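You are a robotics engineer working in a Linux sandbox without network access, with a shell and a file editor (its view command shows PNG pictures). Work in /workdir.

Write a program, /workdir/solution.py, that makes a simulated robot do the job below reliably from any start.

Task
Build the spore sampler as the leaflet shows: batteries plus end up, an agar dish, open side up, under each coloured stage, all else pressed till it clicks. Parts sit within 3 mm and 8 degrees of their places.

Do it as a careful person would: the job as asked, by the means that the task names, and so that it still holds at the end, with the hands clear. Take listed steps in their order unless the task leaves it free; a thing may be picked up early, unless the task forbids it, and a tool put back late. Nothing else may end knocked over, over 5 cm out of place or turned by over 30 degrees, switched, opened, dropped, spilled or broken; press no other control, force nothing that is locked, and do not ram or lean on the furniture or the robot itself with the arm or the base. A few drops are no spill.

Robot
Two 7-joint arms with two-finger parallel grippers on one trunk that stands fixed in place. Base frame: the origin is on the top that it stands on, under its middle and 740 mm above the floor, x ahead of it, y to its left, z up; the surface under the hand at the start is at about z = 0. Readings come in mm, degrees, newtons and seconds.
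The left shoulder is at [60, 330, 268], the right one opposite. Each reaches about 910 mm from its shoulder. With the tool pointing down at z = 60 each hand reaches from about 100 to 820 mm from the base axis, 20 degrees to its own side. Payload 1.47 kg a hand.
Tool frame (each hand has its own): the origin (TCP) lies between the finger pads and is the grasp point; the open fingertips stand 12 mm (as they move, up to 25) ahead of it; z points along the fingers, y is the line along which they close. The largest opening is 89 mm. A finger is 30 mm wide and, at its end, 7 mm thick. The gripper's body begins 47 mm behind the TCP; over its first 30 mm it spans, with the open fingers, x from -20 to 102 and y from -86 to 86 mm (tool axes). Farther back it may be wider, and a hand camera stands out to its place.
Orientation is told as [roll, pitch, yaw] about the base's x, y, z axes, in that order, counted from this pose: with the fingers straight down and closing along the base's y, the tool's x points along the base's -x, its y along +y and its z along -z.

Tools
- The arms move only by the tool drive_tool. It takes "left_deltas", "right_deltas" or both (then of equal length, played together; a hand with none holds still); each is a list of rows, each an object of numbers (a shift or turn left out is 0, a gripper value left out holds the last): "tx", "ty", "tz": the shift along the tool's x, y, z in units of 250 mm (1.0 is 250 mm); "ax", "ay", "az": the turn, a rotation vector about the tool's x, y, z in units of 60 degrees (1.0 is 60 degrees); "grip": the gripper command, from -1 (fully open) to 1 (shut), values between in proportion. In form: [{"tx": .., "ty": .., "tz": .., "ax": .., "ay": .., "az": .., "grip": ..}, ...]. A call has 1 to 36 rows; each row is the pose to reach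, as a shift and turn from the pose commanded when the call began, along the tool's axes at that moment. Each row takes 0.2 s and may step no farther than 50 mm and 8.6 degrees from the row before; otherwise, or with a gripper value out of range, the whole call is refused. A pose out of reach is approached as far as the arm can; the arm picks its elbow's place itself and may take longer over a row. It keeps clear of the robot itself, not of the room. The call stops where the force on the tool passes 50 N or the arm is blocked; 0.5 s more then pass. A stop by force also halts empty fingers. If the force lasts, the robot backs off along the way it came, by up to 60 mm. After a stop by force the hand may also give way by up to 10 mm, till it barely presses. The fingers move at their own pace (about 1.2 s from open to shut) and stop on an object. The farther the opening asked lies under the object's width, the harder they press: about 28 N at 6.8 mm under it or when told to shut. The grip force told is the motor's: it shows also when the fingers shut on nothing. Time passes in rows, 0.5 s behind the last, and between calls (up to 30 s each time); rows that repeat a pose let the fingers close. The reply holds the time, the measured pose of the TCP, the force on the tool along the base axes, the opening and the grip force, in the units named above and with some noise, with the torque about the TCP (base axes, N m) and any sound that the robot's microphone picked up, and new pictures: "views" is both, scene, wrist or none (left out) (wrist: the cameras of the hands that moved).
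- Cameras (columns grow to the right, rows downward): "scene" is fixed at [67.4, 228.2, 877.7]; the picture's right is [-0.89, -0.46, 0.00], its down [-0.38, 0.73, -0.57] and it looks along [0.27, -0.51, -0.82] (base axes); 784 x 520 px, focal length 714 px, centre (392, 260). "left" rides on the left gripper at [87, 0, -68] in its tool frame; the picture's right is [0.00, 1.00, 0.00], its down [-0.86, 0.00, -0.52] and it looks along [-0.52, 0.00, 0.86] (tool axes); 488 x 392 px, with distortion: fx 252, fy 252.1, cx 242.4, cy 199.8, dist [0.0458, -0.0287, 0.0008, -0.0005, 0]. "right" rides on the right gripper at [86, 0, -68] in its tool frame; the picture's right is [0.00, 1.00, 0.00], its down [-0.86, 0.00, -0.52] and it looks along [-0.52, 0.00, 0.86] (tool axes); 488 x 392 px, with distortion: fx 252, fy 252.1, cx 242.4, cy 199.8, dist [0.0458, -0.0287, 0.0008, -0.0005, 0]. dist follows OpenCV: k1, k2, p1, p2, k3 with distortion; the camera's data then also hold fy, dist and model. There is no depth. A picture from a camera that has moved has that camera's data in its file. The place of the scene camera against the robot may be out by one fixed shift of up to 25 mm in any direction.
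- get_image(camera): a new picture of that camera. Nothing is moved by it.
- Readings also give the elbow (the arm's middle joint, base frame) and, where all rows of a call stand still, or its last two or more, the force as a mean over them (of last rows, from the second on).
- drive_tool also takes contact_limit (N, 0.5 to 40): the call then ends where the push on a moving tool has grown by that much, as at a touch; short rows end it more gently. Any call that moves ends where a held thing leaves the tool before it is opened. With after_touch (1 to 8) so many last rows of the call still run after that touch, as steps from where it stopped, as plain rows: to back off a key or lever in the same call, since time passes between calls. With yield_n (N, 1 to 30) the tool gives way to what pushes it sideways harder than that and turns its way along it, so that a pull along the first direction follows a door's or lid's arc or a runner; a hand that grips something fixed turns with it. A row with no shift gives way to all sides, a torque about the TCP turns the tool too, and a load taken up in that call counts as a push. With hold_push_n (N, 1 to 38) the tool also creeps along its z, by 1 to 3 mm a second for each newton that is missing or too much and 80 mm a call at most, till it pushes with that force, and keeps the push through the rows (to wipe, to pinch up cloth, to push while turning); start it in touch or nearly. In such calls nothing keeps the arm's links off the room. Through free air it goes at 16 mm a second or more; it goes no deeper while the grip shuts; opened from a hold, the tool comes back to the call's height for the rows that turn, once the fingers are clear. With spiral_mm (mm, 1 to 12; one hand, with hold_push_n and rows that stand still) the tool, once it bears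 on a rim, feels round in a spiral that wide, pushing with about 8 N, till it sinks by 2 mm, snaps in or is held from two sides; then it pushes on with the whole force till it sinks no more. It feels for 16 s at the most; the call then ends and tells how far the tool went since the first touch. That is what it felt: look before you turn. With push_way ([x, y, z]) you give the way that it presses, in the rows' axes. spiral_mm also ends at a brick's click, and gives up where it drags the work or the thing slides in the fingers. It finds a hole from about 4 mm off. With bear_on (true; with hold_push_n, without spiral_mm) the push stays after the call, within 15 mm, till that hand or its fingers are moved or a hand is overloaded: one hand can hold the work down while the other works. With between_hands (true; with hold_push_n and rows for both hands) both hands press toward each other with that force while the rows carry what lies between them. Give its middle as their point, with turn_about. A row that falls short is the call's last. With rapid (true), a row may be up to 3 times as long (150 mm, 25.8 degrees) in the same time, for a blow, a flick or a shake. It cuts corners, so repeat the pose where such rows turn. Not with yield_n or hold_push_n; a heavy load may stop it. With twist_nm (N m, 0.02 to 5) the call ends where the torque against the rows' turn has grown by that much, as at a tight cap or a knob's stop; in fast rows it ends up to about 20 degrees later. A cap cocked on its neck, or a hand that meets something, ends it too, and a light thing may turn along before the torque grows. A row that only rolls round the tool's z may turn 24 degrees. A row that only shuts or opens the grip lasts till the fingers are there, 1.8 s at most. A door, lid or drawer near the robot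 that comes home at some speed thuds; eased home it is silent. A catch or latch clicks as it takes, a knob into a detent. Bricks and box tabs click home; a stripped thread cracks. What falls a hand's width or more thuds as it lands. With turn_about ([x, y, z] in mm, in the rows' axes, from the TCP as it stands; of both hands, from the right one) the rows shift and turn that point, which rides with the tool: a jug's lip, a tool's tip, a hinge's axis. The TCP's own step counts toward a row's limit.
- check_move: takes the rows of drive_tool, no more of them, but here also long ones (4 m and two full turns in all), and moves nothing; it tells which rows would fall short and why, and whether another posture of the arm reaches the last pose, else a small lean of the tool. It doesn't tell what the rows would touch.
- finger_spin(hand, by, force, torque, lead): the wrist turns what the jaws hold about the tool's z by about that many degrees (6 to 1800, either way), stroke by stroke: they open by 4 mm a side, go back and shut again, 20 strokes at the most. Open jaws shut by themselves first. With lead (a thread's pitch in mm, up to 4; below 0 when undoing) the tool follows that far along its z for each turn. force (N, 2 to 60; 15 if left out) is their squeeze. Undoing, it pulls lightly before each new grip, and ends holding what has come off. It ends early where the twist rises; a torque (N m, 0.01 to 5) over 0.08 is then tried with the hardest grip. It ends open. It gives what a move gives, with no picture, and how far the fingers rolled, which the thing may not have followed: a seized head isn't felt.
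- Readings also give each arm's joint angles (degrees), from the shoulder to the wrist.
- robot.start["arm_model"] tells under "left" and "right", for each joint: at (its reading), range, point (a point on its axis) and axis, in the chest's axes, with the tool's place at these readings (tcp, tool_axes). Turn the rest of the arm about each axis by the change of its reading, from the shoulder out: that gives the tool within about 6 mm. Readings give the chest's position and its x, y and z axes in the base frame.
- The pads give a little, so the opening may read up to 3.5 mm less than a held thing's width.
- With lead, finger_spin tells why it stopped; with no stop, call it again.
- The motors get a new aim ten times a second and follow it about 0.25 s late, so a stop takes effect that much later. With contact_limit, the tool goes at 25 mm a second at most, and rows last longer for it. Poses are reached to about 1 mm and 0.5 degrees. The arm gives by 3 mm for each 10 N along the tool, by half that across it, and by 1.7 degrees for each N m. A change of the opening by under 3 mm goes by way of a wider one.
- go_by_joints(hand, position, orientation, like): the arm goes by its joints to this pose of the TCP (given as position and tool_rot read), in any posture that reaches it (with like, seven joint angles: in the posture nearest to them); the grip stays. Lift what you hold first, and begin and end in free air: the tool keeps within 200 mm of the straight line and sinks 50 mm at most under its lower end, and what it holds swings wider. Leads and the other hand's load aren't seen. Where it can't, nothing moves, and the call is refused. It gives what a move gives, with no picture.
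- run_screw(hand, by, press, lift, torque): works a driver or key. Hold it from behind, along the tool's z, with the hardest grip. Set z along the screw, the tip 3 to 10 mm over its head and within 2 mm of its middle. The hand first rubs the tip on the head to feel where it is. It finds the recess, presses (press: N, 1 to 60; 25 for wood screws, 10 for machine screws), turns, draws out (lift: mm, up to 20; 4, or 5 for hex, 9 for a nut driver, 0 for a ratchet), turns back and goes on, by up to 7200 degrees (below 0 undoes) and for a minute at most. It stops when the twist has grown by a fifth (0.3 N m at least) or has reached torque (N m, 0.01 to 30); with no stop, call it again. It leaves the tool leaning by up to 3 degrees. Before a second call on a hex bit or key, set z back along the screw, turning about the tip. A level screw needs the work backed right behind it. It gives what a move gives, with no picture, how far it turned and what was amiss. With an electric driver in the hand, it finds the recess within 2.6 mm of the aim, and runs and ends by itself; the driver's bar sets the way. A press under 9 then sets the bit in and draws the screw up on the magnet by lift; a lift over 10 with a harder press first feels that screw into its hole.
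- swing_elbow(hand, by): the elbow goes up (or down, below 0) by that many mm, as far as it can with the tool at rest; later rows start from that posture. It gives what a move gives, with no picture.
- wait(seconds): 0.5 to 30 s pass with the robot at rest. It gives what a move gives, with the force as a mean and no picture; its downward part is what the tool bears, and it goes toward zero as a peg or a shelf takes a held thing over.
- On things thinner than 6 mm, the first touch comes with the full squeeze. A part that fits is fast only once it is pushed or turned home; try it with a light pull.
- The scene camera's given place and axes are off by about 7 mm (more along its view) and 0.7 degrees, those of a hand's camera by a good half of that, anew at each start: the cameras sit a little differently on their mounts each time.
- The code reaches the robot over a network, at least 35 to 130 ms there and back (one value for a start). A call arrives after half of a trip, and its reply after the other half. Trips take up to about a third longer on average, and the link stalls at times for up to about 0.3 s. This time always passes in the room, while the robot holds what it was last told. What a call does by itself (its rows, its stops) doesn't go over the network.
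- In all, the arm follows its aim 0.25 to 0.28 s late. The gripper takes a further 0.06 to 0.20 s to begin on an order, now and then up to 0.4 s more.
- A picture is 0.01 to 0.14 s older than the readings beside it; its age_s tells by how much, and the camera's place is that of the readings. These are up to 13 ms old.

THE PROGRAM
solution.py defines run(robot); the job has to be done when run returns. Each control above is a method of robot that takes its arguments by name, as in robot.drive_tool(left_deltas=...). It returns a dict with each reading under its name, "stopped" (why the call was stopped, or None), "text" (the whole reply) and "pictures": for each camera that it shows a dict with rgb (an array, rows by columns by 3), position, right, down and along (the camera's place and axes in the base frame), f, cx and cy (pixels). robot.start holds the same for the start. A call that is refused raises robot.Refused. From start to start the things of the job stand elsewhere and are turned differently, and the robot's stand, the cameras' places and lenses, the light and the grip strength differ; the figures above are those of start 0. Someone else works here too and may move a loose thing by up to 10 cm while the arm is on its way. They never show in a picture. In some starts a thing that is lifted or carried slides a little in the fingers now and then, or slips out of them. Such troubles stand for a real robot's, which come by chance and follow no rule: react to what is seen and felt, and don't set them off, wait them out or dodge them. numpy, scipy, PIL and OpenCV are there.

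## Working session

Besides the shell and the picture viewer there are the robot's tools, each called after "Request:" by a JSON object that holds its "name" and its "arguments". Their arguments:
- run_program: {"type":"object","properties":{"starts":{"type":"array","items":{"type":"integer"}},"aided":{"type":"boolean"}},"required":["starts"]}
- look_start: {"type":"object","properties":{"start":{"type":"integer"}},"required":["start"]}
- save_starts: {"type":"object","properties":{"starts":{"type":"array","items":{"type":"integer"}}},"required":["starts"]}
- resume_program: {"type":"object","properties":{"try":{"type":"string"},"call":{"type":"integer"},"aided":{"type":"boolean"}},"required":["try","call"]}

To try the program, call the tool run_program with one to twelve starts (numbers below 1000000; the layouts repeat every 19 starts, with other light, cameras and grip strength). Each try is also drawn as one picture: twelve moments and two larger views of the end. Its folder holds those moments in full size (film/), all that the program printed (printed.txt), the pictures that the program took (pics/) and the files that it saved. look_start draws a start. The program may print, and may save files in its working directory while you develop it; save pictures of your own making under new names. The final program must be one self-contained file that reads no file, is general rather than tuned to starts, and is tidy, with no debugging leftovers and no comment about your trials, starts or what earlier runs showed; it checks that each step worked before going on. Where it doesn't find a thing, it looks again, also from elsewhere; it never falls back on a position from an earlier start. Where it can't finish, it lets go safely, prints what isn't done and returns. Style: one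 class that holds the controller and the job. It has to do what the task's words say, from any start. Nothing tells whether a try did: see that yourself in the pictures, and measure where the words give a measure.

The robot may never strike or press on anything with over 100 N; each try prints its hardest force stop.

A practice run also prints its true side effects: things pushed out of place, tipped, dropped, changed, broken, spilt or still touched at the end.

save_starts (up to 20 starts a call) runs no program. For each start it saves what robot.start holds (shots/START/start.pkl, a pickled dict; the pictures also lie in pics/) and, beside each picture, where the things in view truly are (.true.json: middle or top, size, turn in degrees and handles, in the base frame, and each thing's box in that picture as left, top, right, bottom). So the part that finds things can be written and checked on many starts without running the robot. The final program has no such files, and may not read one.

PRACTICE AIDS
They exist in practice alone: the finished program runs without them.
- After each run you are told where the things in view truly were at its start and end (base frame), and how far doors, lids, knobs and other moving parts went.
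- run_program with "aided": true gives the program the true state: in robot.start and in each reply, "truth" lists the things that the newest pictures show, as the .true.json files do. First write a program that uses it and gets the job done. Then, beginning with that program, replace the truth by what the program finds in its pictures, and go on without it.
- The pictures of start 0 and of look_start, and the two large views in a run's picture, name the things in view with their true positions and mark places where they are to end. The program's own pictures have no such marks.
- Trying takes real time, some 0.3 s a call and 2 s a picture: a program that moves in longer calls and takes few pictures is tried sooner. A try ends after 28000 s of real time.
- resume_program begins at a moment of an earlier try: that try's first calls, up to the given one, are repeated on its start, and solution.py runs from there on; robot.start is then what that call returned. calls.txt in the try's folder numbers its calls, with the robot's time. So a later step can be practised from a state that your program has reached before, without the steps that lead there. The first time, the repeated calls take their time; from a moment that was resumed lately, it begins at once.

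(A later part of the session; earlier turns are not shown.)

```bash
cd /workdir; cat ev.sh lg.sh; ls runs | tail -15; ls runs/029_start50; grep -v "sight v\|gripped v\|load" runs/029_start50/log.txt | cut -c1-220 | sed -n 20,175p
```

```text
#!/bin/sh
# ev.sh run [from to]: notable events only
awk -v a=${2:-0} -v b=${3:-99999} '$1>=a && $1<=b' /workdir/runs/$1/log.txt | grep -E "seek \[|found|gone|False|None cpu|refused|EV|FAILED|ABORT|plan|follow" | grep -v "force on the tool changed\|EV snap | None\|GO refused" | sed 's/, / /g; s/  */ /g; s/ cpu [0-9.]*//; s/battery cover/cover/; s/\.[0-9] / /g; s/\.[0-9]\]/]/g; s/stopped.*held thing left.*w/LEFT TOOL w/' | cut -c1-125
#!/bin/sh
# lg.sh run from to
awk -v a=$2 -v b=$3 '$1>=a && $1<=b' /workdir/runs/$1/log.txt | grep -v 'EV None | stopped in row [0-9]* ([a-z]* hand): the force on the tool changed' | sed 's/ *| stopped in row [0-9]* ([a-z]* hand): the force on the tool changed.*//; s/, / /g; s/  */ /g' | cut -c1-160
027_start3
027_start6
028_start4
029_start50
029_start51
029_start52
029_start53
029_start54
029_start55
029_start56
029_start57
029_start58
029_start59
029_start60
029_start61
calls.txt
film
film.png
log.txt
meta.pkl
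pics
printed.txt
solution.py
58 110s plan battery [192.7, -332.8, 9.0] tilt 0 right cost 21.0 lean 30/30 w 26 open 38 seat True cpu 3.8
70 158s   grip True w 26.4 at [196.8, -333.6, 77.7]
74 161s   held v28 battery [410.1, -345.0, 100.5] tilt 0.1 like 0.53 match 0.79 ERR[1.0, -0.0, 0.4] tilt0 change [0.0, 0.0, 0.0] 0.0 deg
78 165s   held v29 battery [409.7, -346.1, 62.3] tilt 0.1 like 0.53 match 0.79 ERR[0.6, -0.1, 0.2] tilt0 change [0.0, 0.0, 0.0] 0.0 deg
83 176s   EV None | stopped in row 30 (right hand): the force on the tool changed by as much as was asked; the commanded pose now  w 25.7
85 178s   lower battery True from [0.1, -1.2, 41.2] to [0.3, -0.4, 1.6] F [-0.7, -0.2, -0.9] un 0
88 180s   sits True v30 battery [409.1, -344.3, 20.5] tilt 0.6 like 0.39 match 0.76 ERR[-0.1, 0.5, -0.6] tilt0 off [-0.1, 0.7, 0.2]
88 180s == install battery
88 180s plan battery [227.8, -485.8, 9.0] tilt 0 right cost 13.5 lean 15/15 w 26 open 38 seat True cpu 4.1
98 196s   grip True w 25.6 at [229.3, -487.6, 76.9]
102 200s   held v34 battery [376.7, -346.0, 100.6] tilt 0.1 like 0.49 match 0.85 ERR[-0.3, -0.0, -0.5] tilt0 change [0.0, 0.0, 0.0] 0.0 deg
105 204s   held v35 battery [376.8, -345.0, 61.9] tilt 0.1 like 0.49 match 0.85 ERR[-0.2, -0.0, -0.2] tilt0 change [0.0, 0.0, 0.0] 0.0 deg
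108 213s   EV None | stopped in row 29 (right hand): the force on the tool changed by as much as was asked; the commanded pose now  w 25.6
110 215s   lower battery True from [-0.2, 0.1, 41.3] to [-0.5, -0.1, 1.3] F [0.4, 0.3, -0.9] un 0
113 218s   sits True v36 battery [377.3, -344.7, 20.8] tilt 0.4 like 0.37 match 0.77 ERR[0.1, 1.3, -0.3] tilt0 off [0.4, 0.4, 0.3]
113 218s == install cover
113 218s plan battery cover [257.5, -549.0, 9.0] tilt 0 right cost 7.2 lean 0/0 w 43 open 55 seat True cpu 3.4
123 232s   grip True w 42.6 at [257.5, -548.7, 36.5]
128 237s   held v40 battery cover [392.2, -345.8, 134.9] tilt 0.0 like 0.72 match 0.96 ERR[0.2, 0.2, -0.5] tilt0 change [0.0, 0.0, 0.0] 0.0 deg
132 243s   held v41 battery cover [393.3, -346.2, 64.8] tilt 0.1 like 0.72 match 0.96 ERR[0.3, -0.2, -0.6] tilt0 change [0.0, 0.0, 0.0] 0.0 deg
137 248s   EV None | stopped in row 6 (right hand): the force on the tool changed by as much as was asked; the commanded pose now l w 42.6
139 251s   EV None | stopped in row 2 (right hand): the force on the tool changed by as much as was asked; the commanded pose now l w 42.6
141 256s   EV snap | stopped in row 1 (right hand): it sank and bears again, or is held from two sides; the commanded pose is now t w 42.6
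141 256s   spiral stopped in row 1 (right hand): it sank and bears again, or is held from two sides; the com snap
142 257s   lower battery cover True from [-0.6, -0.3, 11.0] to [-0.7, -0.7, 0.2] F [0.4, 0.5, 0.2] un 0
144 260s == install dish
144 260s plan agar dish [314.2, -302.8, 9.0] tilt 0 left cost 9.4 lean 0/0 w 39 open 51 seat True cpu 2.0
158 282s   grip True w 38.8 at [315.7, -304.5, 40.2]
162 285s   held v45 agar dish [394.6, -274.7, 135.6] tilt 0.7 like 0.66 match 0.91 ERR[1.5, 0.3, -0.9] tilt0 change [-1.7, -1.0, -1.4] 0.7 deg
166 291s   held v46 agar dish [393.7, -273.0, 64.5] tilt 0.3 like 0.66 match 0.91 ERR[1.8, 0.0, 0.0] tilt0 change [1.4, 0.5, 1.6] 0.6 deg
171 297s   EV None | stopped in row 8 (left hand): the force on the tool changed by as much as was asked; the commanded pose now li w 38.8
174 300s   EV None | stopped in row 6 (left hand): the force on the tool changed by as much as was asked; the commanded pose now li w 38.8
177 304s   EV None | stopped in row 4 (left hand): the force on the tool changed by as much as was asked; the commanded pose now li w 38.8
178 305s   lower agar dish True from [-0.3, 0.3, 11.1] to [0.4, -1.9, 0.6] F [-0.6, -0.4, 1.1] un 0
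187 318s   sits True v47 agar dish [393.6, -275.0, 55.6] tilt 0.3 like 0.68 match 0.78 ERR[0.7, 1.0, 0.1] tilt0 off [-0.2, -1.6, 1.3]
187 318s == install purple
187 318s plan purple stage [213.5, -21.3, 9.0] tilt 0 left cost 5.2 lean 0/0 w 56 open 68 seat True cpu 1.9
197 332s   grip True w 56.1 at [212.5, -21.2, 35.8]
201 336s   held v54 purple stage [394.4, -273.9, 133.9] tilt 0.1 like 0.61 match 0.58 ERR[0.4, 0.1, -0.6] tilt0 change [0.0, 0.0, 0.0] 0.0 deg
205 342s   held v55 purple stage [393.4, -274.7, 65.1] tilt 0.1 like 0.61 match 0.58 ERR[0.4, 0.3, -0.4] tilt0 change [0.0, 0.0, 0.0] 0.0 deg
212 350s   lower purple stage True from [1.1, 0.2, 11.5] to [0.4, -0.1, 2.4] F [-1.1, -0.5, -2.2] un 1
222 361s   EV snap | None w 6.6
223 361s   press 7 r690 b-61 1.5(0.1,0.0)2(0.8,1.5) 0.4(-0.4,-0.1)2(2.1,1.0)*snap un 0
223 361s   home purple stage True un 0
224 363s == install dish
224 363s plan agar dish [449.0, -471.7, 9.0] tilt 0 right cost 8.4 lean 0/0 w 39 open 51 seat True cpu 3.0
236 384s   grip True w 37.7 at [449.5, -471.5, 41.7]
240 387s   held v59 agar dish [393.2, -274.3, 156.2] tilt 0.1 like 0.67 match 0.90 ERR[0.2, 0.7, -0.3] tilt0 change [0.0, 0.0, 0.0] 0.0 deg
242 391s   held v60 agar dish [392.9, -273.8, 87.0] tilt 0.1 like 0.67 match 0.90 ERR[-0.1, 1.1, -0.5] tilt0 change [0.0, 0.0, 0.0] 0.0 deg
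248 397s   lower agar dish True from [-0.2, -0.1, 10.6] to [-0.0, -0.1, 1.9] F [0.3, -0.1, -0.3] un 0
251 400s   sits True v61 agar dish [393.6, -274.2, 76.5] tilt 0.5 like 0.69 match 0.91 ERR[0.6, 0.9, -1.0] tilt0 off [0.6, -0.5, 0.1]
251 400s == install blue
251 400s plan blue stage [503.0, 4.7, 9.0] tilt 0 right cost 2.9 lean 0/0 w 56 open 68 seat True cpu 2.0
261 414s   grip True w 55.0 at [503.0, 4.8, 35.8]
264 418s   EV None | stopped (right hand): the held thing left the tool; the commanded pose is now the measured one w 0.0
264 418s travel False right [392.5, -275.9, 183.1] -> [393.3, -275.0, 183.2] cpu 0.0
265 419s seek [392.3, -274.6, 156.3] {'blue': 1}
273 428s   found [65, 68] blue stage [510.6, -213.9, 9.0] tilt 0.0 like 0.47 match 0.40 ERR[-0.4, 1.1, -0.5] tilt180 cpu 1
273 428s seek done {}
273 428s plan blue stage [510.6, -213.9, 9.0] tilt 0 left cost 6.7 lean 0/0 w 56 open 68 seat True cpu 1.4
287 455s   grip True w 55.4 at [512.0, -213.2, 35.7]
291 459s   held v72 blue stage [393.0, -274.0, 157.1] tilt 0.2 like 0.32 match 0.29 ERR[0.0, -0.0, -0.4] tilt180 change [0.0, 0.0, 0.0] 0.0 deg
295 464s   held v73 blue stage [392.8, -273.7, 87.7] tilt 0.2 like 0.32 match 0.29 ERR[0.8, 1.3, 0.2] tilt180 change [0.0, 0.0, 0.0] 0.0 deg
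311 482s   lower blue stage False from [0.2, 1.0, 10.8] to [2.4, -1.7, 10.3] F [-0.7, -0.8, 2.5] un 1
314 485s   held v74 blue stage [393.2, -274.4, 156.4] tilt 0.1 like 0.32 match 0.29 ERR[0.2, 0.6, -0.1] tilt180 change [0.0, 0.0, 0.0] 0.0 deg
316 489s   held v75 blue stage [394.9, -272.7, 90.5] tilt 5.4 like 0.32 match 0.29 ERR[1.3, 1.2, 2.0] tilt180 change [-1.8, -0.6, -2.2] 5.3 deg
330 505s   lower blue stage False from [0.4, 0.2, 13.7] to [0.8, 0.8, 12.0] F [-0.4, -1.4, 3.0] un 1
333 508s   held v76 blue stage [392.7, -274.4, 156.4] tilt 0.2 like 0.32 match 0.29 ERR[1.7, 0.6, 1.9] tilt180 change [0.0, 0.0, 0.0] 0.0 deg
337 514s   held v77 blue stage [393.8, -274.5, 88.6] tilt 0.1 like 0.32 match 0.29 ERR[1.8, 1.5, 1.1] tilt180 change [0.0, 0.0, 0.0] 0.0 deg
357 535s   lower blue stage False from [0.4, -0.2, 11.8] to [2.4, -2.3, 11.9] F [-1.6, 1.5, 4.9] un 1
360 539s   held v78 blue stage [393.4, -274.4, 156.3] tilt 0.2 like 0.32 match 0.29 ERR[1.4, 0.6, 1.8] tilt180 change [0.0, 0.0, 0.0] 0.0 deg
361 543s   EV None | stopped in row 14 (left hand): the force on the tool changed by as much as was asked; the commanded pose now l w 55.1
362 545s travel False left [393.5, -271.9, 147.3] -> [418.5, -457.5, 160.1] cpu 0.9
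362 545s travel False left [393.5, -271.9, 147.3] -> [448.5, -457.5, 160.1] cpu 0.9
362 545s travel False left [393.5, -271.9, 147.3] -> [238.5, -397.6, 160.1] cpu 1.0
362 545s travel False left [393.5, -271.9, 147.3] -> [268.5, -397.5, 160.1] cpu 0.9
362 545s travel False left [393.5, -271.9, 147.3] -> [238.5, -427.6, 160.1] cpu 0.9
362 545s travel False left [393.5, -271.9, 147.3] -> [448.5, -487.5, 160.1] cpu 0.9
363 554s   EV None | stopped in row 5 (left hand): the force on the tool changed by as much as was asked; the commanded pose now li w 55.1
365 557s seek [393.7, -273.9, 102.8] {'blue': 1}
376 575s   found [79, 82] blue stage [387.3, -276.0, 85.7] tilt 16.7 like 0.59 match 0.36 ERR[-1.9, 0.6, -2.4] tilt180 cpu 25
376 575s seek done {}
376 575s plan blue stage [387.3, -276.0, 85.7] tilt 17 right cost 6.1 lean 0/17 w 56 open 68 seat True cpu 4.3
386 615s   grip True w 55.3 at [395.3, -267.8, 111.1]
390 618s   held v86 blue stage [393.6, -274.2, 156.8] tilt 0.4 like 0.25 match 0.15 ERR[2.6, 2.7, 0.3] tilt166 change [0.0, 0.0, 0.0] 0.0 deg
391 622s   EV None | stopped in row 14 (right hand): the force on the tool changed by as much as was asked; the commanded pose now  w 54.7
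394 625s   held v87 blue stage [392.7, -274.2, 157.1] tilt 0.2 like 0.25 match 0.15 ERR[2.7, 2.8, -0.4] tilt166 change [0.0, 0.0, 0.0] 0.0 deg
395 629s   EV None | stopped in row 14 (right hand): the force on the tool changed by as much as was asked; the commanded pose now  w 54.7
398 632s   held v88 blue stage [393.2, -274.5, 157.0] tilt 0.2 like 0.25 match 0.15 ERR[2.2, 2.5, -0.5] tilt167 change [0.0, 0.0, 0.0] 0.0 deg
399 636s   EV None | stopped in row 14 (right hand): the force on the tool changed by as much as was asked; the commanded pose now  w 54.7
402 639s   held v89 blue stage [392.8, -274.4, 156.6] tilt 0.2 like 0.25 match 0.15 ERR[2.8, 2.6, 0.1] tilt167 change [0.0, 0.0, 0.0] 0.0 deg
403 644s   EV None | stopped in row 14 (right hand): the force on the tool changed by as much as was asked; the commanded pose now  w 54.7
406 648s   held v90 blue stage [420.6, -457.8, 89.3] tilt 13.7 like 0.25 match 0.15 ERR[1.5, 0.6, 0.4] tilt167 change [-1.9, 0.3, -1.0] 13.9 deg
407 651s   EV None | stopped in row 14 (right hand): the force on the tool changed by as much as was asked; the commanded pose now  w 0.0
408 652s   EV None | stopped in row 3 (right hand): the held thing left the tool; the commanded pose is now the measured one w 0.0
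409 654s seek [420.7, -457.6, 37.2] {'blue': 1}
418 664s   found [91, 94] blue stage [404.3, -461.6, 36.1] tilt 179.9 like 0.65 match 0.65 ERR[0.3, 1.4, -0.4] tilt180 cpu 3
418 664s seek done {}
418 664s plan blue stage [404.3, -461.6, 36.1] tilt 180 right cost 15.7 lean 150/30 w 56 open 68 seat False cpu 7.5
428 686s   grip True w 55.8 at [412.2, -452.9, 45.5]
432 692s   EV thud | stopped (right hand): the held thing left the tool; the commanded pose is now the measured one w 0.1
432 692s travel False right [408.6, -462.2, 179.3] -> [409.1, -462.0, 128.1] cpu 0.1
433 694s seek [418.0, -459.2, 168.1] {'blue': 1}
441 704s   found [98, 101] blue stage [383.5, -425.5, 9.0] tilt 0.0 like 0.63 match 0.75 ERR[0.5, 1.5, -0.5] tilt0 cpu 2
441 704s seek done {}
441 704s plan blue stage [383.5, -425.5, 9.0] tilt 0 right cost 4.4 lean 0/0 w 56 open 68 seat True cpu 2.1
450 719s   grip True w 55.3 at [383.7, -426.3, 35.1]
454 722s   held v105 blue stage [392.8, -273.9, 156.0] tilt 0.1 like 0.55 match 0.72 ERR[-0.2, 0.1, -0.5] tilt0 change [0.0, 0.0, 0.0] 0.0 deg
458 728s   held v106 blue stage [392.6, -274.7, 88.1] tilt 0.1 like 0.55 match 0.72 ERR[-0.4, 0.3, -0.4] tilt0 change [0.0, 0.0, 0.0] 0.0 deg
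462 732s   lower blue stage True from [-0.1, -0.2, 11.1] to [0.3, -0.3, 5.3] F [-0.1, 0.5, 0.2] un 1
473 744s   EV snap | None w 3.3
474 744s   press 7 r337 b10 1.4(0.1,-0.2)2(0.9,1.0) 1.2(-0.1,-0.2)4(0.3,1.5) 0.5(-0.5,-0.4)3(1.6,-0.4)*snap un 0
474 744s   home blue stage True un 0
475 746s == install dish
475 746s seek [534.8, -549.7, 13.5] {'dish': 1}
485 758s   found [107, 110] agar dish [533.3, -549.3, 6.6] tilt 21.3 like 0.78 match 0.90 ERR[-0.0, 1.6, -0.4] tilt22 cpu 1
485 758s seek done {}
485 758s plan agar dish [533.3, -549.3, 6.6] tilt 21 right cost 9.3 lean 0/21 w 39 open 51 seat True cpu 4.8
496 775s   grip True w 38.7 at [543.8, -548.7, 35.9]
501 780s   held v114 agar dish [392.4, -274.0, 178.2] tilt 0.2 like 0.66 match 0.91 ERR[-0.6, 1.0, -0.3] tilt1 change [0.0, 0.0, 0.0] 0.0 deg
503 784s   held v115 agar dish [392.8, -274.3, 109.0] tilt 0.1 like 0.66 match 0.91 ERR[-1.2, 0.7, -0.5] tilt1 change [0.0, 0.0, 0.0] 0.0 deg
509 790s   lower agar dish True from [-0.1, -0.3, 10.7] to [0.1, -0.2, 1.8] F [1.2, 0.2, -0.1] un 0
512 792s   sits True v116 agar dish [394.0, -273.8, 99.1] tilt 0.4 like 0.63 match 0.86 ERR[0.0, 1.3, -0.4] tilt0 off [1.1, 0.2, 0.6]
512 792s == install green
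512 792s plan green stage [483.6, -84.3, 9.0] tilt 0 right cost 2.9 lean 0/0 w 56 open 68 seat True cpu 1.7
517 798s seek [482.9, -83.9, 22.2] {'green': 1}
526 809s   found [119, 122] green stage [491.2, -16.9, 9.0] tilt 0.0 like 0.71 match 0.80 ERR[0.2, 1.1, -0.5] tilt0 cpu 2
526 809s seek done {}
526 809s plan green stage [491.2, -16.9, 9.0] tilt 0 right cost 3.4 lean 0/0 w 56 open 68 seat True cpu 2.0
536 823s   grip True w 55.6 at [490.8, -17.4, 35.3]
540 827s   held v126 green stage [393.1, -274.6, 178.4] tilt 0.3 like 0.61 match 0.55 ERR[0.2, 0.3, -0.1] tilt0 change [0.0, 0.0, 0.0] 0.0 deg
544 832s   held v127 green stage [392.2, -273.6, 110.2] tilt 0.3 like 0.61 match 0.55 ERR[0.3, 0.3, -0.3] tilt0 change [0.0, 0.0, 0.0] 0.0 deg
550 838s   lower green stage True from [0.7, 0.4, 10.9] to [-0.6, 0.1, 4.8] F [0.8, 1.3, 0.3] un 1
560 849s   EV snap | None w 6.1
561 850s   press 7 r337 b10 4.0(-0.1,0.3)1(-0.7,0.1) 2.0(-0.3,0.5)1(-0.7,-0.8) 1.7(-0.3,0.0)2(-1.2,0.5) 0.7(0.0,0.1)2(-0.8,0.6)*snap un 0
561 850s   home green stage True un 0
562 851s == install dish
562 851s plan agar dish [161.5, -639.9, 0.0] tilt 0 right cost 7.5 lean 0/0 w 39 open 51 seat True cpu 3.0
570 864s   grip True w 38.3 at [161.1, -640.3, 31.1]
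575 868s   held v131 agar dish [392.8, -273.7, 200.2] tilt 0.2 like 0.65 match 0.92 ERR[-0.2, 0.3, -0.3] tilt0 change [0.0, 0.0, 0.0] 0.0 deg
577 872s   held v132 agar dish [392.8, -274.2, 131.6] tilt 0.1 like 0.65 match 0.92 ERR[-0.2, -0.2, 0.1] tilt0 change [0.0, 0.0, 0.0] 0.0 deg
583 878s   lower agar dish True from [-0.2, -0.3, 11.3] to [-0.3, 0.0, 1.4] F [-0.1, 0.0, 0.8] un 0
584 880s   EV pop | None w 48.6
586 881s   sits True v133 agar dish [391.8, -273.5, 121.2] tilt 0.9 like 0.66 match 0.88 ERR[-0.2, 1.4, -0.3] tilt0 off [-1.1, 0.5, 0.7]
589 889s   EV None | stopped in row 16 (right hand): the force on the tool changed by as much as was asked; the commanded pose now  w 68.4
594 900s   EV None | stopped in row 16 (right hand): the force on the tool changed by as much as was asked; the commanded pose now  w 68.4
602 920s   EV None | stopped in row 16 (left hand): the force on the tool changed by as much as was asked; the commanded pose now l w 68.1
607 931s   EV None | stopped in row 16 (left hand): the force on the tool changed by as much as was asked; the commanded pose now l w 68.1
608 934s   pushed purple stage left lean 30 un 1
623 954s   press 8 r690 b-61 26.7(0.0,0.0)2(-4.2,-0.3) 26.7(0.0,0.0)4(-4.3,-0.4) 26.7(0.0,0.0)4(-2.3,0.2) 26.7(0.0,0.0)6(-3.0,0.1) 26.7(0.0,0.0)6(-4.1,0.6) 26.7(0.0,0.0)8(-3.8,-0.3) 26.7(0.0,0.0)10(-5.5,-0.4) 26.7(0.0,0.
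625 958s   fell short [-0.4, 1.3, -22.0] .5]
right_elbow: [51.1, -347.3, 565.8]
left joints allow a turn about the tool's z of: [70.0, -280.0]
chest position: [0.0, -0.1, 267.8]
chest axes: [[1.0, 0.0, 0.0], [0.0, 1.0, 0.0], [0.0, 0.0, 1.0]]
626 959s   fell short [-1.0, 1.5, -20.3] .5]
```

```bash
cd /workdir; awk '$1>=586 && $1<=900' runs/029_start50/log.txt | grep -v "sight v\|gripped v\|load\|held v\|^right\|^left\|^chest" | cut -c1-330 | head -70; cat runs/029_start50/printed.txt | cut -c1-300 | head -40
```

```text
586 881s   sits True v133 agar dish [391.8, -273.5, 121.2] tilt 0.9 like 0.66 match 0.88 ERR[-0.2, 1.4, -0.3] tilt0 off [-1.1, 0.5, 0.7]
589 889s   EV None | stopped in row 16 (right hand): the force on the tool changed by as much as was asked; the commanded pose now  w 68.4
594 900s   EV None | stopped in row 16 (right hand): the force on the tool changed by as much as was asked; the commanded pose now  w 68.4
602 920s   EV None | stopped in row 16 (left hand): the force on the tool changed by as much as was asked; the commanded pose now l w 68.1
607 931s   EV None | stopped in row 16 (left hand): the force on the tool changed by as much as was asked; the commanded pose now l w 68.1
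608 934s   pushed purple stage left lean 30 un 1
623 954s   press 8 r690 b-61 26.7(0.0,0.0)2(-4.2,-0.3) 26.7(0.0,0.0)4(-4.3,-0.4) 26.7(0.0,0.0)4(-2.3,0.2) 26.7(0.0,0.0)6(-3.0,0.1) 26.7(0.0,0.0)6(-4.1,0.6) 26.7(0.0,0.0)8(-3.8,-0.3) 26.7(0.0,0.0)10(-5.5,-0.4) 26.7(0.0,0.0)11(-5.3,-0.5) un 1
625 958s   fell short [-0.4, 1.3, -22.0] .5]
626 959s   fell short [-1.0, 1.5, -20.3] .5]
626 959s   pushed blue stage left lean 0 un 1
629 968s   EV None | stopped in row 16 (left hand): the force on the tool changed by as much as was asked; the commanded pose now l w 68.4
634 979s   EV None | stopped in row 16 (left hand): the force on the tool changed by as much as was asked; the commanded pose now l w 68.4
641 996s   EV None | stopped in row 16 (right hand): the force on the tool changed by as much as was asked; the commanded pose now  w 68.4
646 1007s   EV None | stopped in row 16 (right hand): the force on the tool changed by as much as was asked; the commanded pose now  w 68.4
647 1010s   pushed purple stage right lean 30 un 1
659 1028s   press 12 r338 b10 24.3(0.1,-0.0)2(-0.8,1.1) 24.3(0.1,-0.0)3(-2.5,0.2) 24.3(0.0,0.0)7(-1.4,-0.2) 24.3(0.0,0.0)9(-3.2,0.9) 24.3(0.1,-0.0)12(-4.0,-0.4) 24.3(0.1,-0.0)12(-4.0,-0.2) 24.3(0.1,-0.0)2(-1.6,0.6) un 1
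661 1032s   pushed green stage right lean 0 un 1
675 1050s   press 12 r338 b10 26.1(0.0,0.0)2(-0.7,0.2) 26.1(0.0,0.0)6(-2.7,0.3) 26.1(0.0,0.0)7(-1.5,2.2) 26.1(0.0,0.0)12(-3.2,0.5) 26.1(0.0,0.0)12(-1.3,1.3) 26.0(0.1,-0.0)15(-4.0,2.2) 26.0(0.1,-0.0)15(-2.5,0.5) un 1
677 1054s   pushed blue stage right lean 0 un 1
680 1063s   EV None | stopped in row 16 (right hand): the force on the tool changed by as much as was asked; the commanded pose now  w 67.9
688 1077s   EV snap | None w 56.0
690 1079s   press 12 r337 b11  un 0
692 1083s   pushed purple stage right lean 30 un 0
692 1083s == install yellow
692 1083s plan yellow stage [408.5, 0.6, 9.0] tilt 0 right cost 2.9 lean 0/0 w 56 open 68 seat True cpu 1.9
702 1095s   grip True w 55.7 at [408.3, -0.1, 35.2]
717 1112s   lower yellow stage True from [0.1, 0.5, 10.7] to [-0.2, 0.6, 5.0] F [0.8, -0.2, -0.9] un 1
726 1122s   EV snap | None w 6.7
727 1123s   press 7 r337 b9 1.1(-0.3,0.2)0(0.3,-0.1)*snap un 0
727 1123s   home yellow stage True un 0
728 1125s == install dish
728 1125s plan agar dish [52.6, -543.3, 0.0] tilt 0 right cost 12.9 lean 15/15 w 39 open 51 seat True cpu 3.0
737 1138s   grip True w 38.8 at [53.9, -545.7, 32.0]
759 1161s   lower agar dish True from [0.3, -0.2, 11.0] to [-0.5, -1.4, 1.7] F [-0.2, -0.5, 0.3] un 0
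762 1164s   sits True v144 agar dish [394.0, -273.7, 142.7] tilt 0.7 like 0.70 match 0.91 ERR[0.1, 0.3, -0.8] tilt0 off [0.7, 0.3, 0.4]
762 1164s == install red
762 1164s plan red stage [380.5, -101.7, 9.0] tilt 0 right cost 3.3 lean 0/0 w 56 open 68 seat True cpu 2.0
772 1177s   grip True w 56.1 at [379.6, -103.0, 35.0]
782 1188s   lower red stage True from [-0.3, -0.1, 10.9] to [-0.3, 0.1, 5.3] F [-0.2, -0.8, 0.4] un 1
794 1201s   EV snap | None w 3.2
795 1202s   press 7 r336 b9 1.9(0.4,-0.2)2(0.0,-0.9) 0.8(-0.4,-0.0)3(1.2,-0.6)*snap un 0
795 1202s   home red stage True un 0
796 1203s == install cone
796 1203s plan inlet cone [227.2, -128.0, 9.0] tilt 0 right cost 3.6 lean 0/0 w 20 open 32 seat True cpu 2.5
806 1215s   grip True w 19.6 at [228.1, -127.2, 62.4]
818 1228s   lower inlet cone True from [0.1, 0.3, 11.0] to [0.1, 0.4, 5.4] F [0.1, 0.1, -0.2] un 1
828 1238s   EV snap | None w 5.1
829 1239s   press 7 r338 b10 2.4(-0.1,-0.3)1(-0.1,1.7) 1.5(0.2,0.2)2(-0.4,0.8)*snap un 0
829 1239s   home inlet cone True un 0
830 1240s == install cap
830 1240s plan dust cap [325.8, -493.0, 9.0] tilt 0 right cost 4.6 lean 0/0 w 27 open 39 seat True cpu 2.3
840 1252s   grip True w 26.4 at [327.6, -493.3, 37.5]
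854 1266s   lower dust cap True from [-0.4, -0.5, 17.3] to [-0.0, 0.4, 12.2] F [0.2, -0.5, -0.1] un 1
867 1280s   press 7 r338 b10 4.1(0.0,0.1)2(0.7,-0.3) 3.0(-0.1,0.0)1(1.0,-1.0) 2.6(0.1,-0.1)2(1.3,-0.2) 2.4(-0.3,0.1)5(0.7,-1.0) 2.3(-0.3,-0.4)7(1.3,-0.0) 2.3(-0.3,-0.4)8(0.8,-0.2) un 1
878 1289s   EV snap, pop | None w 3.7
880 1291s   EV pop | None w 3.7
882 1293s   EV snap | None w 3.7
883 1294s   press 13 r338 b10 2.5(-0.1,-0.2)1(-0.5,-0.8) 2.4(0.2,-0.2)2(-1.5,0.1) 2.3(0.2,0.2)4(-1.3,-1.7) 2.3(0.0,0.1)6(-0.8,-0.6) 2.1(0.1,0.1)8(-0.5,-0.8) 1.3(0.2,-0.2)9(-1.2,-1.4)*snap+pop 1.3(0.4,-0.3)11(-1.3,-1.3) 1.2(0.2,-0.0)12(-2.3,-1.5)*pop 1.1(0.1,-0.4)14(-2.5,-1.1) 1.2(0.2,-0.3)14(-1.4,0.0)*snap un 1
883 1294s   home dust cap True un 1
896 1314s   EV snap | None w 55.6
897 1314s   press 8 r352 b10 30.2(0.0,0.0)2(-2.3,3.0) 30.2(0.0,0.1)6(-4.5,3.5) 30.2(0.0,0.1)8(-1.9,2.1) 30.2(0.0,0.1)10(-3.3,3.2) 30.2(0.0,0.1)10(-3.2,2.2)*snap un 0
899 1318s   pushed purple stage right lean 45 un 0
899 1318s == install meter
899 1318s plan flow meter [153.1, -222.9, 0.0] tilt 0 left cost 8.0 lean 15/15 w 19 open 31 seat True cpu 4.8
The spore sampler is built.
938 1380s END t 1380 net 9 pops 3
Traceback (most recent call last):
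  File "solution.py", line 1708, in run
    pickle.dump(dict(meta=s.meta,start={k:v for k,v in robot.start.items() if k!='pictures'}),open('meta.pkl','wb'))
    ~~~~~~~~~~~^^^^^^^^^^^^^^^^^^^^^^^^^^^^^^^^^^^^^^^^^^^^^^^^^^^^^^^^^^^^^^^^^^^^^^^^^^^^^^^^^^^^^^^^^^^^^^^^^^^^^
AttributeError: Can't get local object 'turned.<locals>.distance'
```

```bash
cd /workdir; awk '$1>=600 && $1<=630' runs/029_start50/calls.txt | cut -c1-260; grep -n "623 954s" runs/029_start50/log.txt | cut -c1-900
```

```text
600 915.3 s go_by_joints
601 916.2 s drive_tool
602 920.4 s drive_tool
603 923.3 s drive_tool
604 924.1 s drive_tool
605 926.1 s go_by_joints
606 926.9 s drive_tool
607 930.9 s drive_tool
608 933.9 s drive_tool
609 936.7 s drive_tool
610 938.2 s go_by_joints
611 942.0 s drive_tool
612 943.9 s drive_tool
613 945.4 s wait
614 946.2 s go_by_joints
615 947.0 s go_by_joints
616 947.8 s go_by_joints
617 948.6 s go_by_joints
618 949.4 s go_by_joints
619 950.1 s go_by_joints
620 950.9 s go_by_joints
621 951.7 s go_by_joints
622 953.3 s wait
623 954.1 s go_by_joints
624 955.3 s drive_tool
625 957.8 s drive_tool
626 958.6 s drive_tool
627 961.0 s drive_tool
628 963.5 s go_by_joints
629 967.6 s drive_tool
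630 971.3 s drive_tool
257:623 954s   press 8 r690 b-61 26.7(0.0,0.0)2(-4.2,-0.3) 26.7(0.0,0.0)4(-4.3,-0.4) 26.7(0.0,0.0)4(-2.3,0.2) 26.7(0.0,0.0)6(-3.0,0.1) 26.7(0.0,0.0)6(-4.1,0.6) 26.7(0.0,0.0)8(-3.8,-0.3) 26.7(0.0,0.0)10(-5.5,-0.4) 26.7(0.0,0.0)11(-5.3,-0.5) un 1
```

```bash
cd /workdir; for n in 51 52 53 54 55 56 57 59 60; do echo "=== $n"; grep -E "seek \[|found|gone|False|None cpu|refused|EV (pop|thud|snap, pop)|left the tool|FAILED|ABORT|follow|END|fell short|pushed|spiral" runs/029_start$n/log.txt | awk '{print} /END/{exit}' | sed 's/, / /g; s/  */ /g; s/ cpu [0-9.]*//; s/battery cover/cover/; s/\.[0-9] / /g; s/\.[0-9]\]/]/g; s/stopped.*held thing left.*w/LEFT TOOL w/; s/stopped in row 1 ([a-z]* hand)//' | cut -c1-130; done
```

```text
=== 51
62 116s seek [149 51 12] {'battery': 1}
70 160s found [26 29] battery [174 51 13] tilt 90 like 0.47 match 0.62 ERR[-0 -0 -0] tilt90
70 160s plan battery [174 51 13] tilt 91 left cost 16 lean 88/15 w 26 open 38 seat False
95 222s seek [292 -200 21] {'battery': 1}
104 235s found [35 38] battery [266 -200 21] tilt 89 like 0.49 match 0.70 ERR[-1 -0 -0] tilt90
104 235s plan battery [266 -200 21] tilt 90 left cost 18 lean 45/45 w 26 open 38 seat False
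165 345s seek [312 -482 24] {'battery': 1}
174 356s found [52 55] battery [318 -431 0] tilt 0 like 0.50 match 0.73 ERR[-0 -0 -0] tilt0
224 428s spiral : it sank and bears again or is held from two sides; the com snap
312 532s seek [535 194 20] {'blue': 1}
323 554s found [84 87] blue stage [531 194 7] tilt 15 like 0.53 match 0.56 ERR[-0 -0 -1] tilt16
421 672s seek [176 -265 14] {'dish': 1}
426 683s found [104 105] agar dish [178 -265 5] tilt 19 like 0.65 match 0.67 ERR[-0 -0 -0] tilt18
637 938s EV snap pop pop pop | None w 3.3
642 942s EV pop | None w 5.1
661 970s pushed purple stage left lean 45 un 1
672 989s pushed blue stage left lean 45 un 0
711 1043s END t 1043 net 9 pops 4
=== 52
114 209s seek [171 -361 16] {'cover': 1}
125 227s found [38 41] cover [173 -361 6] tilt 9 like 0.71 match 0.92
146 269s seek [297 -350 63] {'cover': 1}
154 279s found [46 49] cover [318 -352 9] tilt 0 like 0.79 match 0.94
434 626s seek [210 170 22] {'yellow': 1}
443 636s found [98 101] yellow stage [226 196 9] tilt 0 like 0.62 match 0.83 ERR[-0 -0 -0] tilt0
478 677s EV pop | None w 6.1
483 688s EV pop pop | stopped in row 15 (right hand): the force on the tool changed by as much as was asked; the commanded pose no
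502 715s pushed purple stage right lean 45 un 1
508 726s EV pop snap | None w 55.0
517 736s pushed blue stage right lean 30 un 1
522 746s EV pop pop | stopped in row 16 (right hand): the force on the tool changed by as much as was asked; the commanded pose no
542 775s pushed purple stage right lean 45 un 1
561 800s pushed yellow stage right lean 0 un 1
571 816s pushed green stage right lean 0 un 0
571 816s seek [541 -366 12] {'dish': 1}
579 826s found [107 110] agar dish [540 -366 5] tilt 15 like 0.78 match 0.94 ERR[-0 -0 0] tilt17
685 952s seek [178 29 12] {'cap': 1}
693 964s found [127 130] dust cap [182 30 5] tilt 26 like 0.78 match 0.96 ERR[-0 0 -0] tilt27
780 1071s END t 1071 net 9 pops 6
=== 53
65 148s seek [301 -73 33] {'battery': 1}
74 163s found [28 31] battery [273 -15 9] tilt 0 like 0.59 match 0.77 ERR[-0 -0 -0] tilt0
157 279s spiral : it sank and bears again or is held from two sides; the com snap
323 472s EV None | LEFT TOOL w 0.0
323 472s travel False right [332 87 147] -> [392 -126 205]
324 473s fell short [-15 6 -5] 
325 474s seek [332 88 120] {'green': 1}
333 484s found [80 83] green stage [259 140 9] tilt 0 like 0.65 match 0.70 ERR[-0 -0 -0] tilt0
345 501s EV None | LEFT TOOL w 0.4
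346 502s seek [259 140 88] {'green': 1}
354 512s found [87 90] green stage [224 133 9] tilt 0 like 0.66 match 0.69 ERR[-1 -0 -0] tilt0
426 600s EV None | LEFT TOOL w 0.0
427 601s seek [379 135 90] {'yellow': 1}
435 612s found [105 108] yellow stage [392 126 9] tilt 0 like 0.64 match 0.82 ERR[-0 -0 -0] tilt0
476 667s travel False left [-40 760 380] -> [260 -370 123]
505 708s seek [175 10 18] {'red': 1}
513 722s found [120 123] red stage [178 10 6] tilt 16 like 0.63 match 0.65 ERR[-0 -0 -0] tilt14
551 768s seek [166 -173 25] {'cone': 1}
559 781s found [129 131] inlet cone [169 -173 6] tilt 11 like 0.57 match 0.76 ERR[-0 -0 0] tilt11
593 822s EV snap pop | None w 6.2
609 847s pushed purple stage left lean 45 un 0
696 950s END t 950 net 9 pops 1
=== 54
107 208s seek [122 -56 15] {'cover': 1}
115 222s found [37 40] cover [124 -56 5] tilt 13 like 0.72 match 0.77
140 265s spiral : it sank and bears again or is held from two sides; the comm snap
394 592s seek [236 -440 7] {'dish': 1}
403 604s found [92 95] agar dish [191 -405 0] tilt 0 like 0.77 match 0.85 ERR[1 1 -0] tilt0
468 683s seek [125 183 25] {'cone': 1}
474 692s found [107 109] inlet cone [130 183 5] tilt 13 like 0.61 match 0.71 ERR[0 1 -1] tilt14
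545 776s EV pop snap | None w 5.6
556 798s pushed purple stage right lean 60 un 0
580 834s spiral : it sank and bears again or is held from two sides; the com snap
585 843s END t 843 net 9 pops 1
=== 55
116 226s seek [177 -349 18] {'cover': 1}
127 246s found [38 41] cover [178 -349 6] tilt 6 like 0.76 match 0.79
166 313s spiral : it sank and bears again or is held from two sides; the com None
289 459s EV None | LEFT TOOL w 0.2
290 460s seek [467 155 89] {'blue': 1}
298 473s found [69 72] blue stage [476 145 9] tilt 0 like 0.67 match 0.88 ERR[-0 -0 -0] tilt0
654 889s END t 889 net 9 pops 0
=== 56
252 390s EV None | LEFT TOOL w 0.0
253 392s seek [385 91 89] {'blue': 1}
261 402s found [63 66] blue stage [358 83 9] tilt 0 like 0.59 match 0.77 ERR[-0 -0 -0] tilt0
503 719s seek [172 -24 25] {'cone': 1}
511 729s found [105 108] inlet cone [177 -24 6] tilt 13 like 0.61 match 0.75 ERR[-0 -0 0] tilt14
600 842s EV snap pop pop | None w 4.9
604 846s EV pop | None w 5.8
616 868s pushed purple stage left lean 45 un 0
658 929s END t 929 net 9 pops 3
=== 57
88 183s spiral : it sank and bears again or is held from two sides; the com None
123 231s seek [170 -387 16] {'cover': 1}
131 244s found [37 40] cover [173 -387 8] tilt 9 like 0.73 match 0.85
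131 244s plan cover [173 -387 8] tilt 10 None
131 244s seek [171 -387 19] {'cover': 1}
139 263s found [41 44] cover [172 -387 8] tilt 8 like 0.73 match 0.86
139 263s plan cover [172 -387 8] tilt 8 None
139 263s seek [171 -387 18] {'cover': 1}
147 280s found [45 48] cover [172 -387 8] tilt 8 like 0.74 match 0.86
147 280s plan cover [172 -387 8] tilt 9 None
147 280s seek [171 -387 19] {'cover': 1}
155 298s found [49 52] cover [172 -387 8] tilt 8 like 0.74 match 0.87
182 355s spiral None None
184 357s lower cover False from [-0 0 10] to [0 -1 6] F [0 0 -0] un 1
199 379s spiral : it sank and bears again or is held from two sides; the com snap
229 422s spiral : it sank and bears again or is held from two sides; the com None
609 879s EV pop | None w 5.9
619 899s pushed purple stage right lean 45 un 0
661 956s END t 956 net 9 pops 1
=== 59
179 284s seek [363 116 22] {'purple': 1}
188 298s found [51 54] purple stage [404 169 9] tilt 0 like 0.66 match 0.76 ERR[-0 0 -0] tilt0
445 598s EV pop | None w 37.8
454 612s sits False v98 agar dish [393 -75 143] tilt 0 like 0.64 match 0.83 ERR[-0 0 0] tilt0 off [-0 3 0]
454 612s seek [393 -78 150] {'dish': 1}
467 632s found [102 105] agar dish [393 -75 143] tilt 0 like 0.59 match 0.70 ERR[-1 0 -0] tilt0
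507 682s pushed purple stage left lean 45 un 0
543 731s seek [176 110 26] {'cone': 1}
551 742s found [117 120] inlet cone [181 110 6] tilt 15 like 0.59 match 0.75 ERR[-0 -0 -1] tilt15
655 864s spiral : it sank and bears again or is held from two sides; the com snap
661 873s END t 873 net 9 pops 1
=== 60
143 303s seek [181 -138 18] {'cover': 1}
151 317s found [52 55] cover [183 -137 9] tilt 10 like 0.77 match 0.92
173 355s spiral : it sank and bears again or is held from two sides; the comm snap
384 626s seek [171 186 19] {'yellow': 1}
392 639s found [100 103] yellow stage [175 186 6] tilt 15 like 0.69 match 0.81 ERR[-0 -0 0] tilt13
468 746s EV pop | None w 38.7
481 765s EV pop snap pop | stopped in row 17 (left hand): the force on the tool changed by as much as was asked; the commanded pos
502 800s pushed purple stage left lean 45 un 1
508 813s EV snap pop | None w 56.0
510 816s EV pop | None w 56.0
512 820s pushed blue stage left lean 30 un 1
515 828s EV pop pop | stopped in row 17 (left hand): the force on the tool changed by as much as was asked; the commanded pose now
536 863s pushed purple stage left lean 45 un 2
540 874s EV snap pop | None w 54.6
547 880s EV pop | None w 54.6
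550 883s EV pop | None w 54.6
554 889s pushed yellow stage left lean 0 un 2
572 913s pushed green stage left lean 0 un 1
581 929s EV pop | None w 68.1
582 932s pushed blue stage left lean 30 un 1
585 940s EV pop pop | stopped in row 17 (left hand): the force on the tool changed by as much as was asked; the commanded pose now
608 977s pushed purple stage left lean 45 un 1
613 989s EV pop | None w 77.3
629 1007s pushed cover left lean 15 un 1
642 1026s EV pop | None w 56.0
653 1035s EV snap pop | None w 55.6
655 1039s pushed yellow stage left lean 0 un 2
675 1063s EV pop snap | None w 55.6
678 1066s EV pop pop | None w 55.6
680 1070s pushed green stage left lean 0 un 2
708 1104s pushed blue stage left lean 30 un 1
717 1122s pushed purple stage left lean 45 un 0
751 1164s seek [551 306 25] {'cone': 1}
759 1176s found [120 123] inlet cone [548 306 5] tilt 10 like 0.57 match 0.77 ERR[-0 -1 -0] tilt11
858 1305s spiral : it sank and bears again or is held from two sides; the comm snap
863 1315s END t 1315 net 9 pops 19
```

```bash
cd /workdir; ls runs/029_start50/pics | wc -l; ls runs/029_start50/pics | sed -n '128,150p'; awk '$1>=264 && $1<=292' runs/029_start50/log.txt | cut -c1-200; grep mounts runs/029_start50/log.txt; cat rl.py; cat mont.py; cat runs/029_start50/pics/$(ls runs/029_start50/pics | grep json | sed -n 70p)
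```

```text
336
276_right.png
285_right.json
285_right.png
288_right.json
288_right.png
290_right.json
290_right.png
297_right.json
297_right.png
302_right.json
302_right.png
304_right.json
304_right.png
306_right.json
306_right.png
308_right.json
308_right.png
316_left.json
316_left.png
318_left.json
318_left.png
324_left.json
324_left.png
264 418s   EV None | stopped (right hand): the held thing left the tool; the commanded pose is now the measured one w 0.0
264 418s travel False right [392.5, -275.9, 183.1] -> [393.3, -275.0, 183.2] cpu 0.0
265 419s seek [392.3, -274.6, 156.3] {'blue': 1}
273 428s   found [65, 68] blue stage [510.6, -213.9, 9.0] tilt 0.0 like 0.47 match 0.40 ERR[-0.4, 1.1, -0.5] tilt180 cpu 1
273 428s seek done {}
273 428s plan blue stage [510.6, -213.9, 9.0] tilt 0 left cost 6.7 lean 0/0 w 56 open 68 seat True cpu 1.4
280 447s   sight v69 blue stage [510.8, -214.2, 9.0] tilt 0.0 like 0.37 match 0.38 ERR[-0.2, 0.8, -0.5] tilt180 moved [0.2, -0.3, -0.0]
282 449s   sight v70 blue stage [511.3, -214.5, 9.0] tilt 0.0 like 0.32 match 0.29 ERR[0.3, 0.5, -0.5] tilt180 moved [0.5, -0.2, -0.0]
287 455s   grip True w 55.4 at [512.0, -213.2, 35.7]
288 455s   gripped v71 blue stage [511.2, -213.2, 8.9] tilt 0.0 like 0.32 match 0.29 ERR[0.2, -0.2, -0.6] tilt180 change [0.1, 0.0, 0.1] appears [-0.2, 0.5, 0.2] 0.6 deg
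291 459s   held v72 blue stage [393.0, -274.0, 157.1] tilt 0.2 like 0.32 match 0.29 ERR[0.0, -0.0, -0.4] tilt180 change [0.0, 0.0, 0.0] 0.0 deg
291 459s   sight v72 base [393.1, -278.9, 8.7] tilt 0.2 like 0.73 match 0.92 ERR[0.1, 1.1, -0.8] tilt0 moved [0.2, -0.1, 0.3]
291 459s   sight v72 purple stage [393.3, -274.0, 54.7] tilt 0.2 like 0.40 match 0.79 ERR[0.3, 1.0, -0.8] tilt0 moved [0.1, -0.2, 0.0]
58 110s mounts {'left': array([-0.7, -0.4,  8.9,  0. ,  0. ,  0.4]), 'right': array([-3.9,  3.7,  5.1, -0.6,  0.2,  0.2])}
"""load a run's meta.pkl"""
from off import *
byname={s.name:s for s in list(SHAPES.values())+[BASE,BOARD]}
def undump(d): return d and Record(**dict(d,shape=byname[d['shape']]))
class Run:
    def __init__(s,name):
        D=pickle.load(open('/workdir/runs/%s/meta.pkl'%name,'rb')); s.meta=D['meta']; s.S=SporeSampler(FakeRobot(D['start'])); s.start=D['start']
    def view(s,n):
        m=s.meta[n]; return Record(**m['view'],rgb=cv2.imdecode(m['jpg'],1),layers={},held=undump(m['held']))
    def at(s,n):
        """state as it was when picture n was taken"""
        m=s.meta[n]; S=s.S; S.mount=m['mount']; S.parts=[undump(p) for p in m['parts']]; S.base=undump(m['base']); S.board=undump(m['board']); S.fixtures=m['fixtures']; S.cloths=m['cloths']
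        v=s.view(n); h=v.hand; p,R=v.tool; S.state=dict(S.state); S.active=h
        S.state[h+'_position']=p; S.state[h+'_tool_rot']=Rotation.from_matrix(R@TOOL_DOWN).as_euler('xyz',degrees=True); S.state[h+'_gripper_width']=v.opening
        S.state[h+'_joint angles']=S.inverse(h,p,R)[0][0]; S.aim[h]=(p,R)
        S.held=dict.fromkeys(HANDS)
        if v.held: S.held[h]=changed(v.held,place=(v.held.place-p)@R,axes=R.T@v.held.axes)
        return S,v
def gam(im,g=0.55): return (255*(im/255.)**g).astype(np.uint8)
import sys, numpy as np, cv2
from PIL import Image
def mont(files,out,cols=3,scale=1.0,label=True):
    ims=[]
    for f in files:
        im=np.array(Image.open(f).convert('RGB')) if isinstance(f,str) else f
        if scale!=1: im=cv2.resize(im,None,fx=scale,fy=scale,interpolation=cv2.INTER_CUBIC if scale>1 else cv2.INTER_AREA)
        im=np.ascontiguousarray(im)
        if label and isinstance(f,str): cv2.putText(im,f.split('/')[-1][:-4],(4,14),0,0.45,(255,0,255),1)
        ims.append(im)
    H=max(i.shape[0] for i in ims); W=max(i.shape[1] for i in ims)
    cols=min(cols,len(ims)); rows=(len(ims)+cols-1)//cols
    M=np.zeros((rows*H,cols*W,3),np.uint8)
    for k,i in enumerate(ims): M[k//cols*H:k//cols*H+i.shape[0],k%cols*W:k%cols*W+i.shape[1]]=i
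    Image.fromarray(M).save(out)
if __name__=='__main__':
    mont(sys.argv[4:],sys.argv[1],int(sys.argv[2]),float(sys.argv[3]))
{"position": [411.3, -256.0, 257.6], "right": [0.698, -0.7161, -0.0012], "down": [-0.7118, -0.6939, 0.1087], "along": [-0.0786, -0.0751, -0.9941], "f": 252.0, "cx": 242.4, "cy": 199.8, "fy": 252.1, "dist": [0.0458, -0.0287, 0.0008, -0.0005, 0], "model": "radial", "age_s": 0.041}
```

```bash
cd /workdir; ls runs/029_start50/pics/*.png | awk -F/ '{print $NF}' | awk -F_ '$1>=262 && $1<=292' | tr '\n' ' '; cd runs/029_start50/pics; python3 /workdir/mont.py /workdir/tmp/m.png 3 1 $(ls *.png | awk -F_ '$1>=268 && $1<=290' | head -6)
```

```text
262_right.png 264_right.png 270_right.png 273_right.png 276_right.png 285_right.png 288_right.png 290_right.png 
```

View /workdir/tmp/m.png

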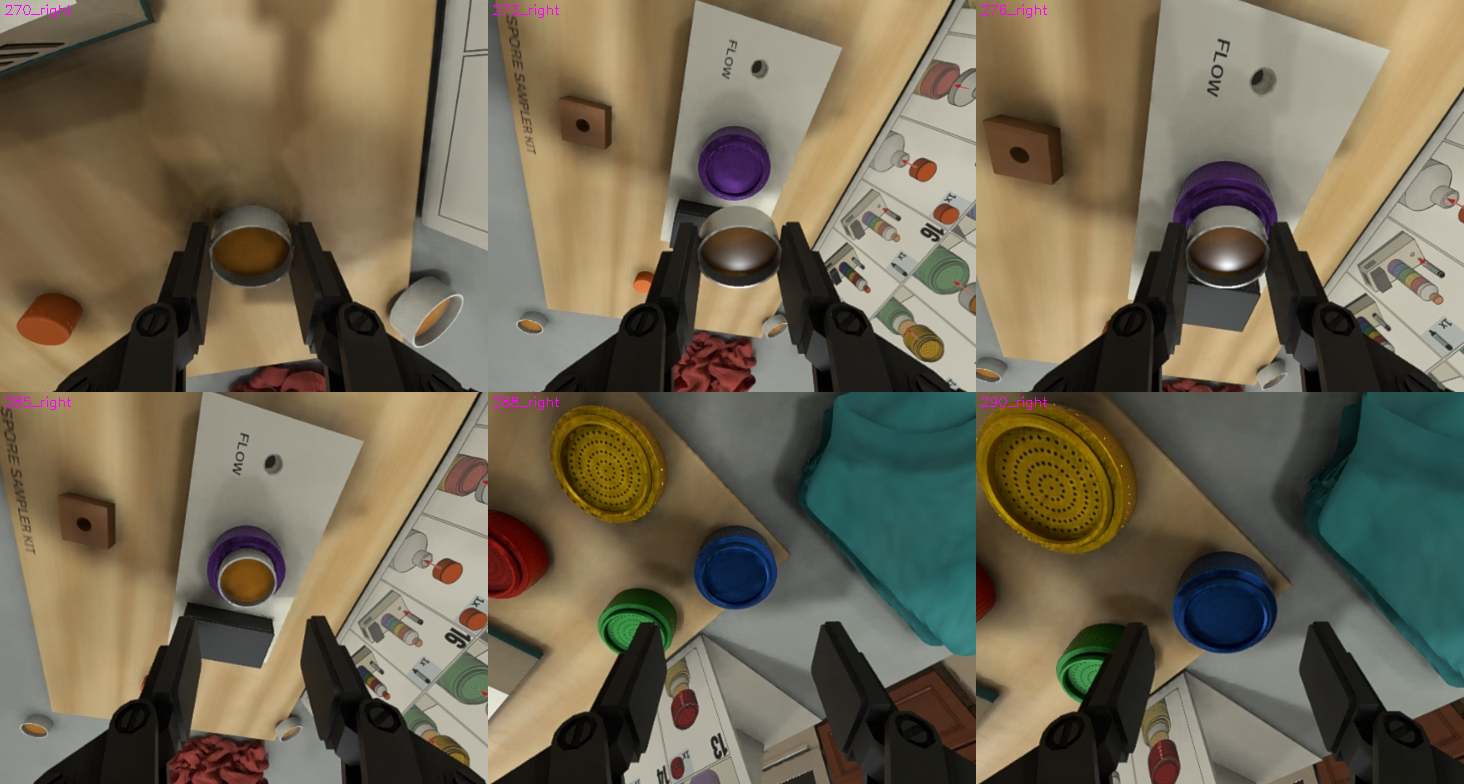

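```bash
cd /workdir/runs/029_start50/pics; ls *.png | head -4; python3 /workdir/mont.py /workdir/tmp/m.png 3 1 $(ls *.png | awk -F_ '$1>=300' | head -6); cat /workdir/off.py | head -50
```

```text
000_left.png
000_right.png
000_scene.png
007_left.png
"""offline harness"""
import pickle,glob,sys,time,numpy as np,cv2
from mont import mont
np.set_printoptions(precision=2,suppress=True,linewidth=170)
exec(compile(''.join(open(f).read() for f in sorted(glob.glob('/workdir/src/*.py'))),'sol','exec'))
class FakeRobot:
    Refused=RuntimeError
    def __init__(s,start): s.start=start
def sets():
    F={}
    for f in glob.glob('runs/008_*/pics.pkl')+glob.glob('runs/009_*/pics.pkl')+glob.glob('runs/010_*/pics.pkl'):
        F[int(f.split('start')[1].split('/')[0])%19]=f
    return dict(sorted(F.items()))
def mk(S,p):
    S.state=p['read']; v=S.view_of(p['cam'],p); v.tag=p['tag']; v.truth=p['truth']; return v
def load(f):
    D=pickle.load(open(f,'rb'))
    if isinstance(D,list):
        n=int(f.split('start')[1].split('/')[0])%19
        D=dict(pics=D,start=pickle.load(open('shots/%d/start.pkl'%n,'rb')))
    S=SporeSampler(FakeRobot(D['start'])); V=[mk(S,p) for p in D['pics']]
    T=[]
    for tr in [D['start'].get('truth')]+[p['truth'] for p in D['pics']]:
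        for t in tr or []:
            if not any(t['name']==u['name'] and np.hypot(*np.subtract(t['centre'],u['centre'])[:2])<8 for u in T): T.append(t)
    return S,V,T
def draw(S,v,things,c=None,w=70,sc=3,free=False):
    im=v.rgb.copy()
    if free: im=(im*(0.5+0.5*S.layer(v,'free')[...,None])).astype(np.uint8)
    if c is None and w: c=S.project(v,middle(things[0]))[0]
    if w:
        o=np.rint(c-w).astype(int); im=cv2.warpAffine(im,np.array([[1,0,-o[0]],[0,1,-o[1]]],float),(2*w,2*w))
    else: o=np.zeros(2)
    im=cv2.resize(im,None,fx=sc,fy=sc,interpolation=cv2.INTER_CUBIC)
    for t in things:
        for a in (S.edges_seen(v,t,S.screens(t))[1]-o+0.5)*sc-0.5:
            if abs(a).max()<5000: cv2.circle(im,(int(round(a[0])),int(round(a[1]))),1 if sc>1.5 else 0,(255,0,255),-1)
    return im
```

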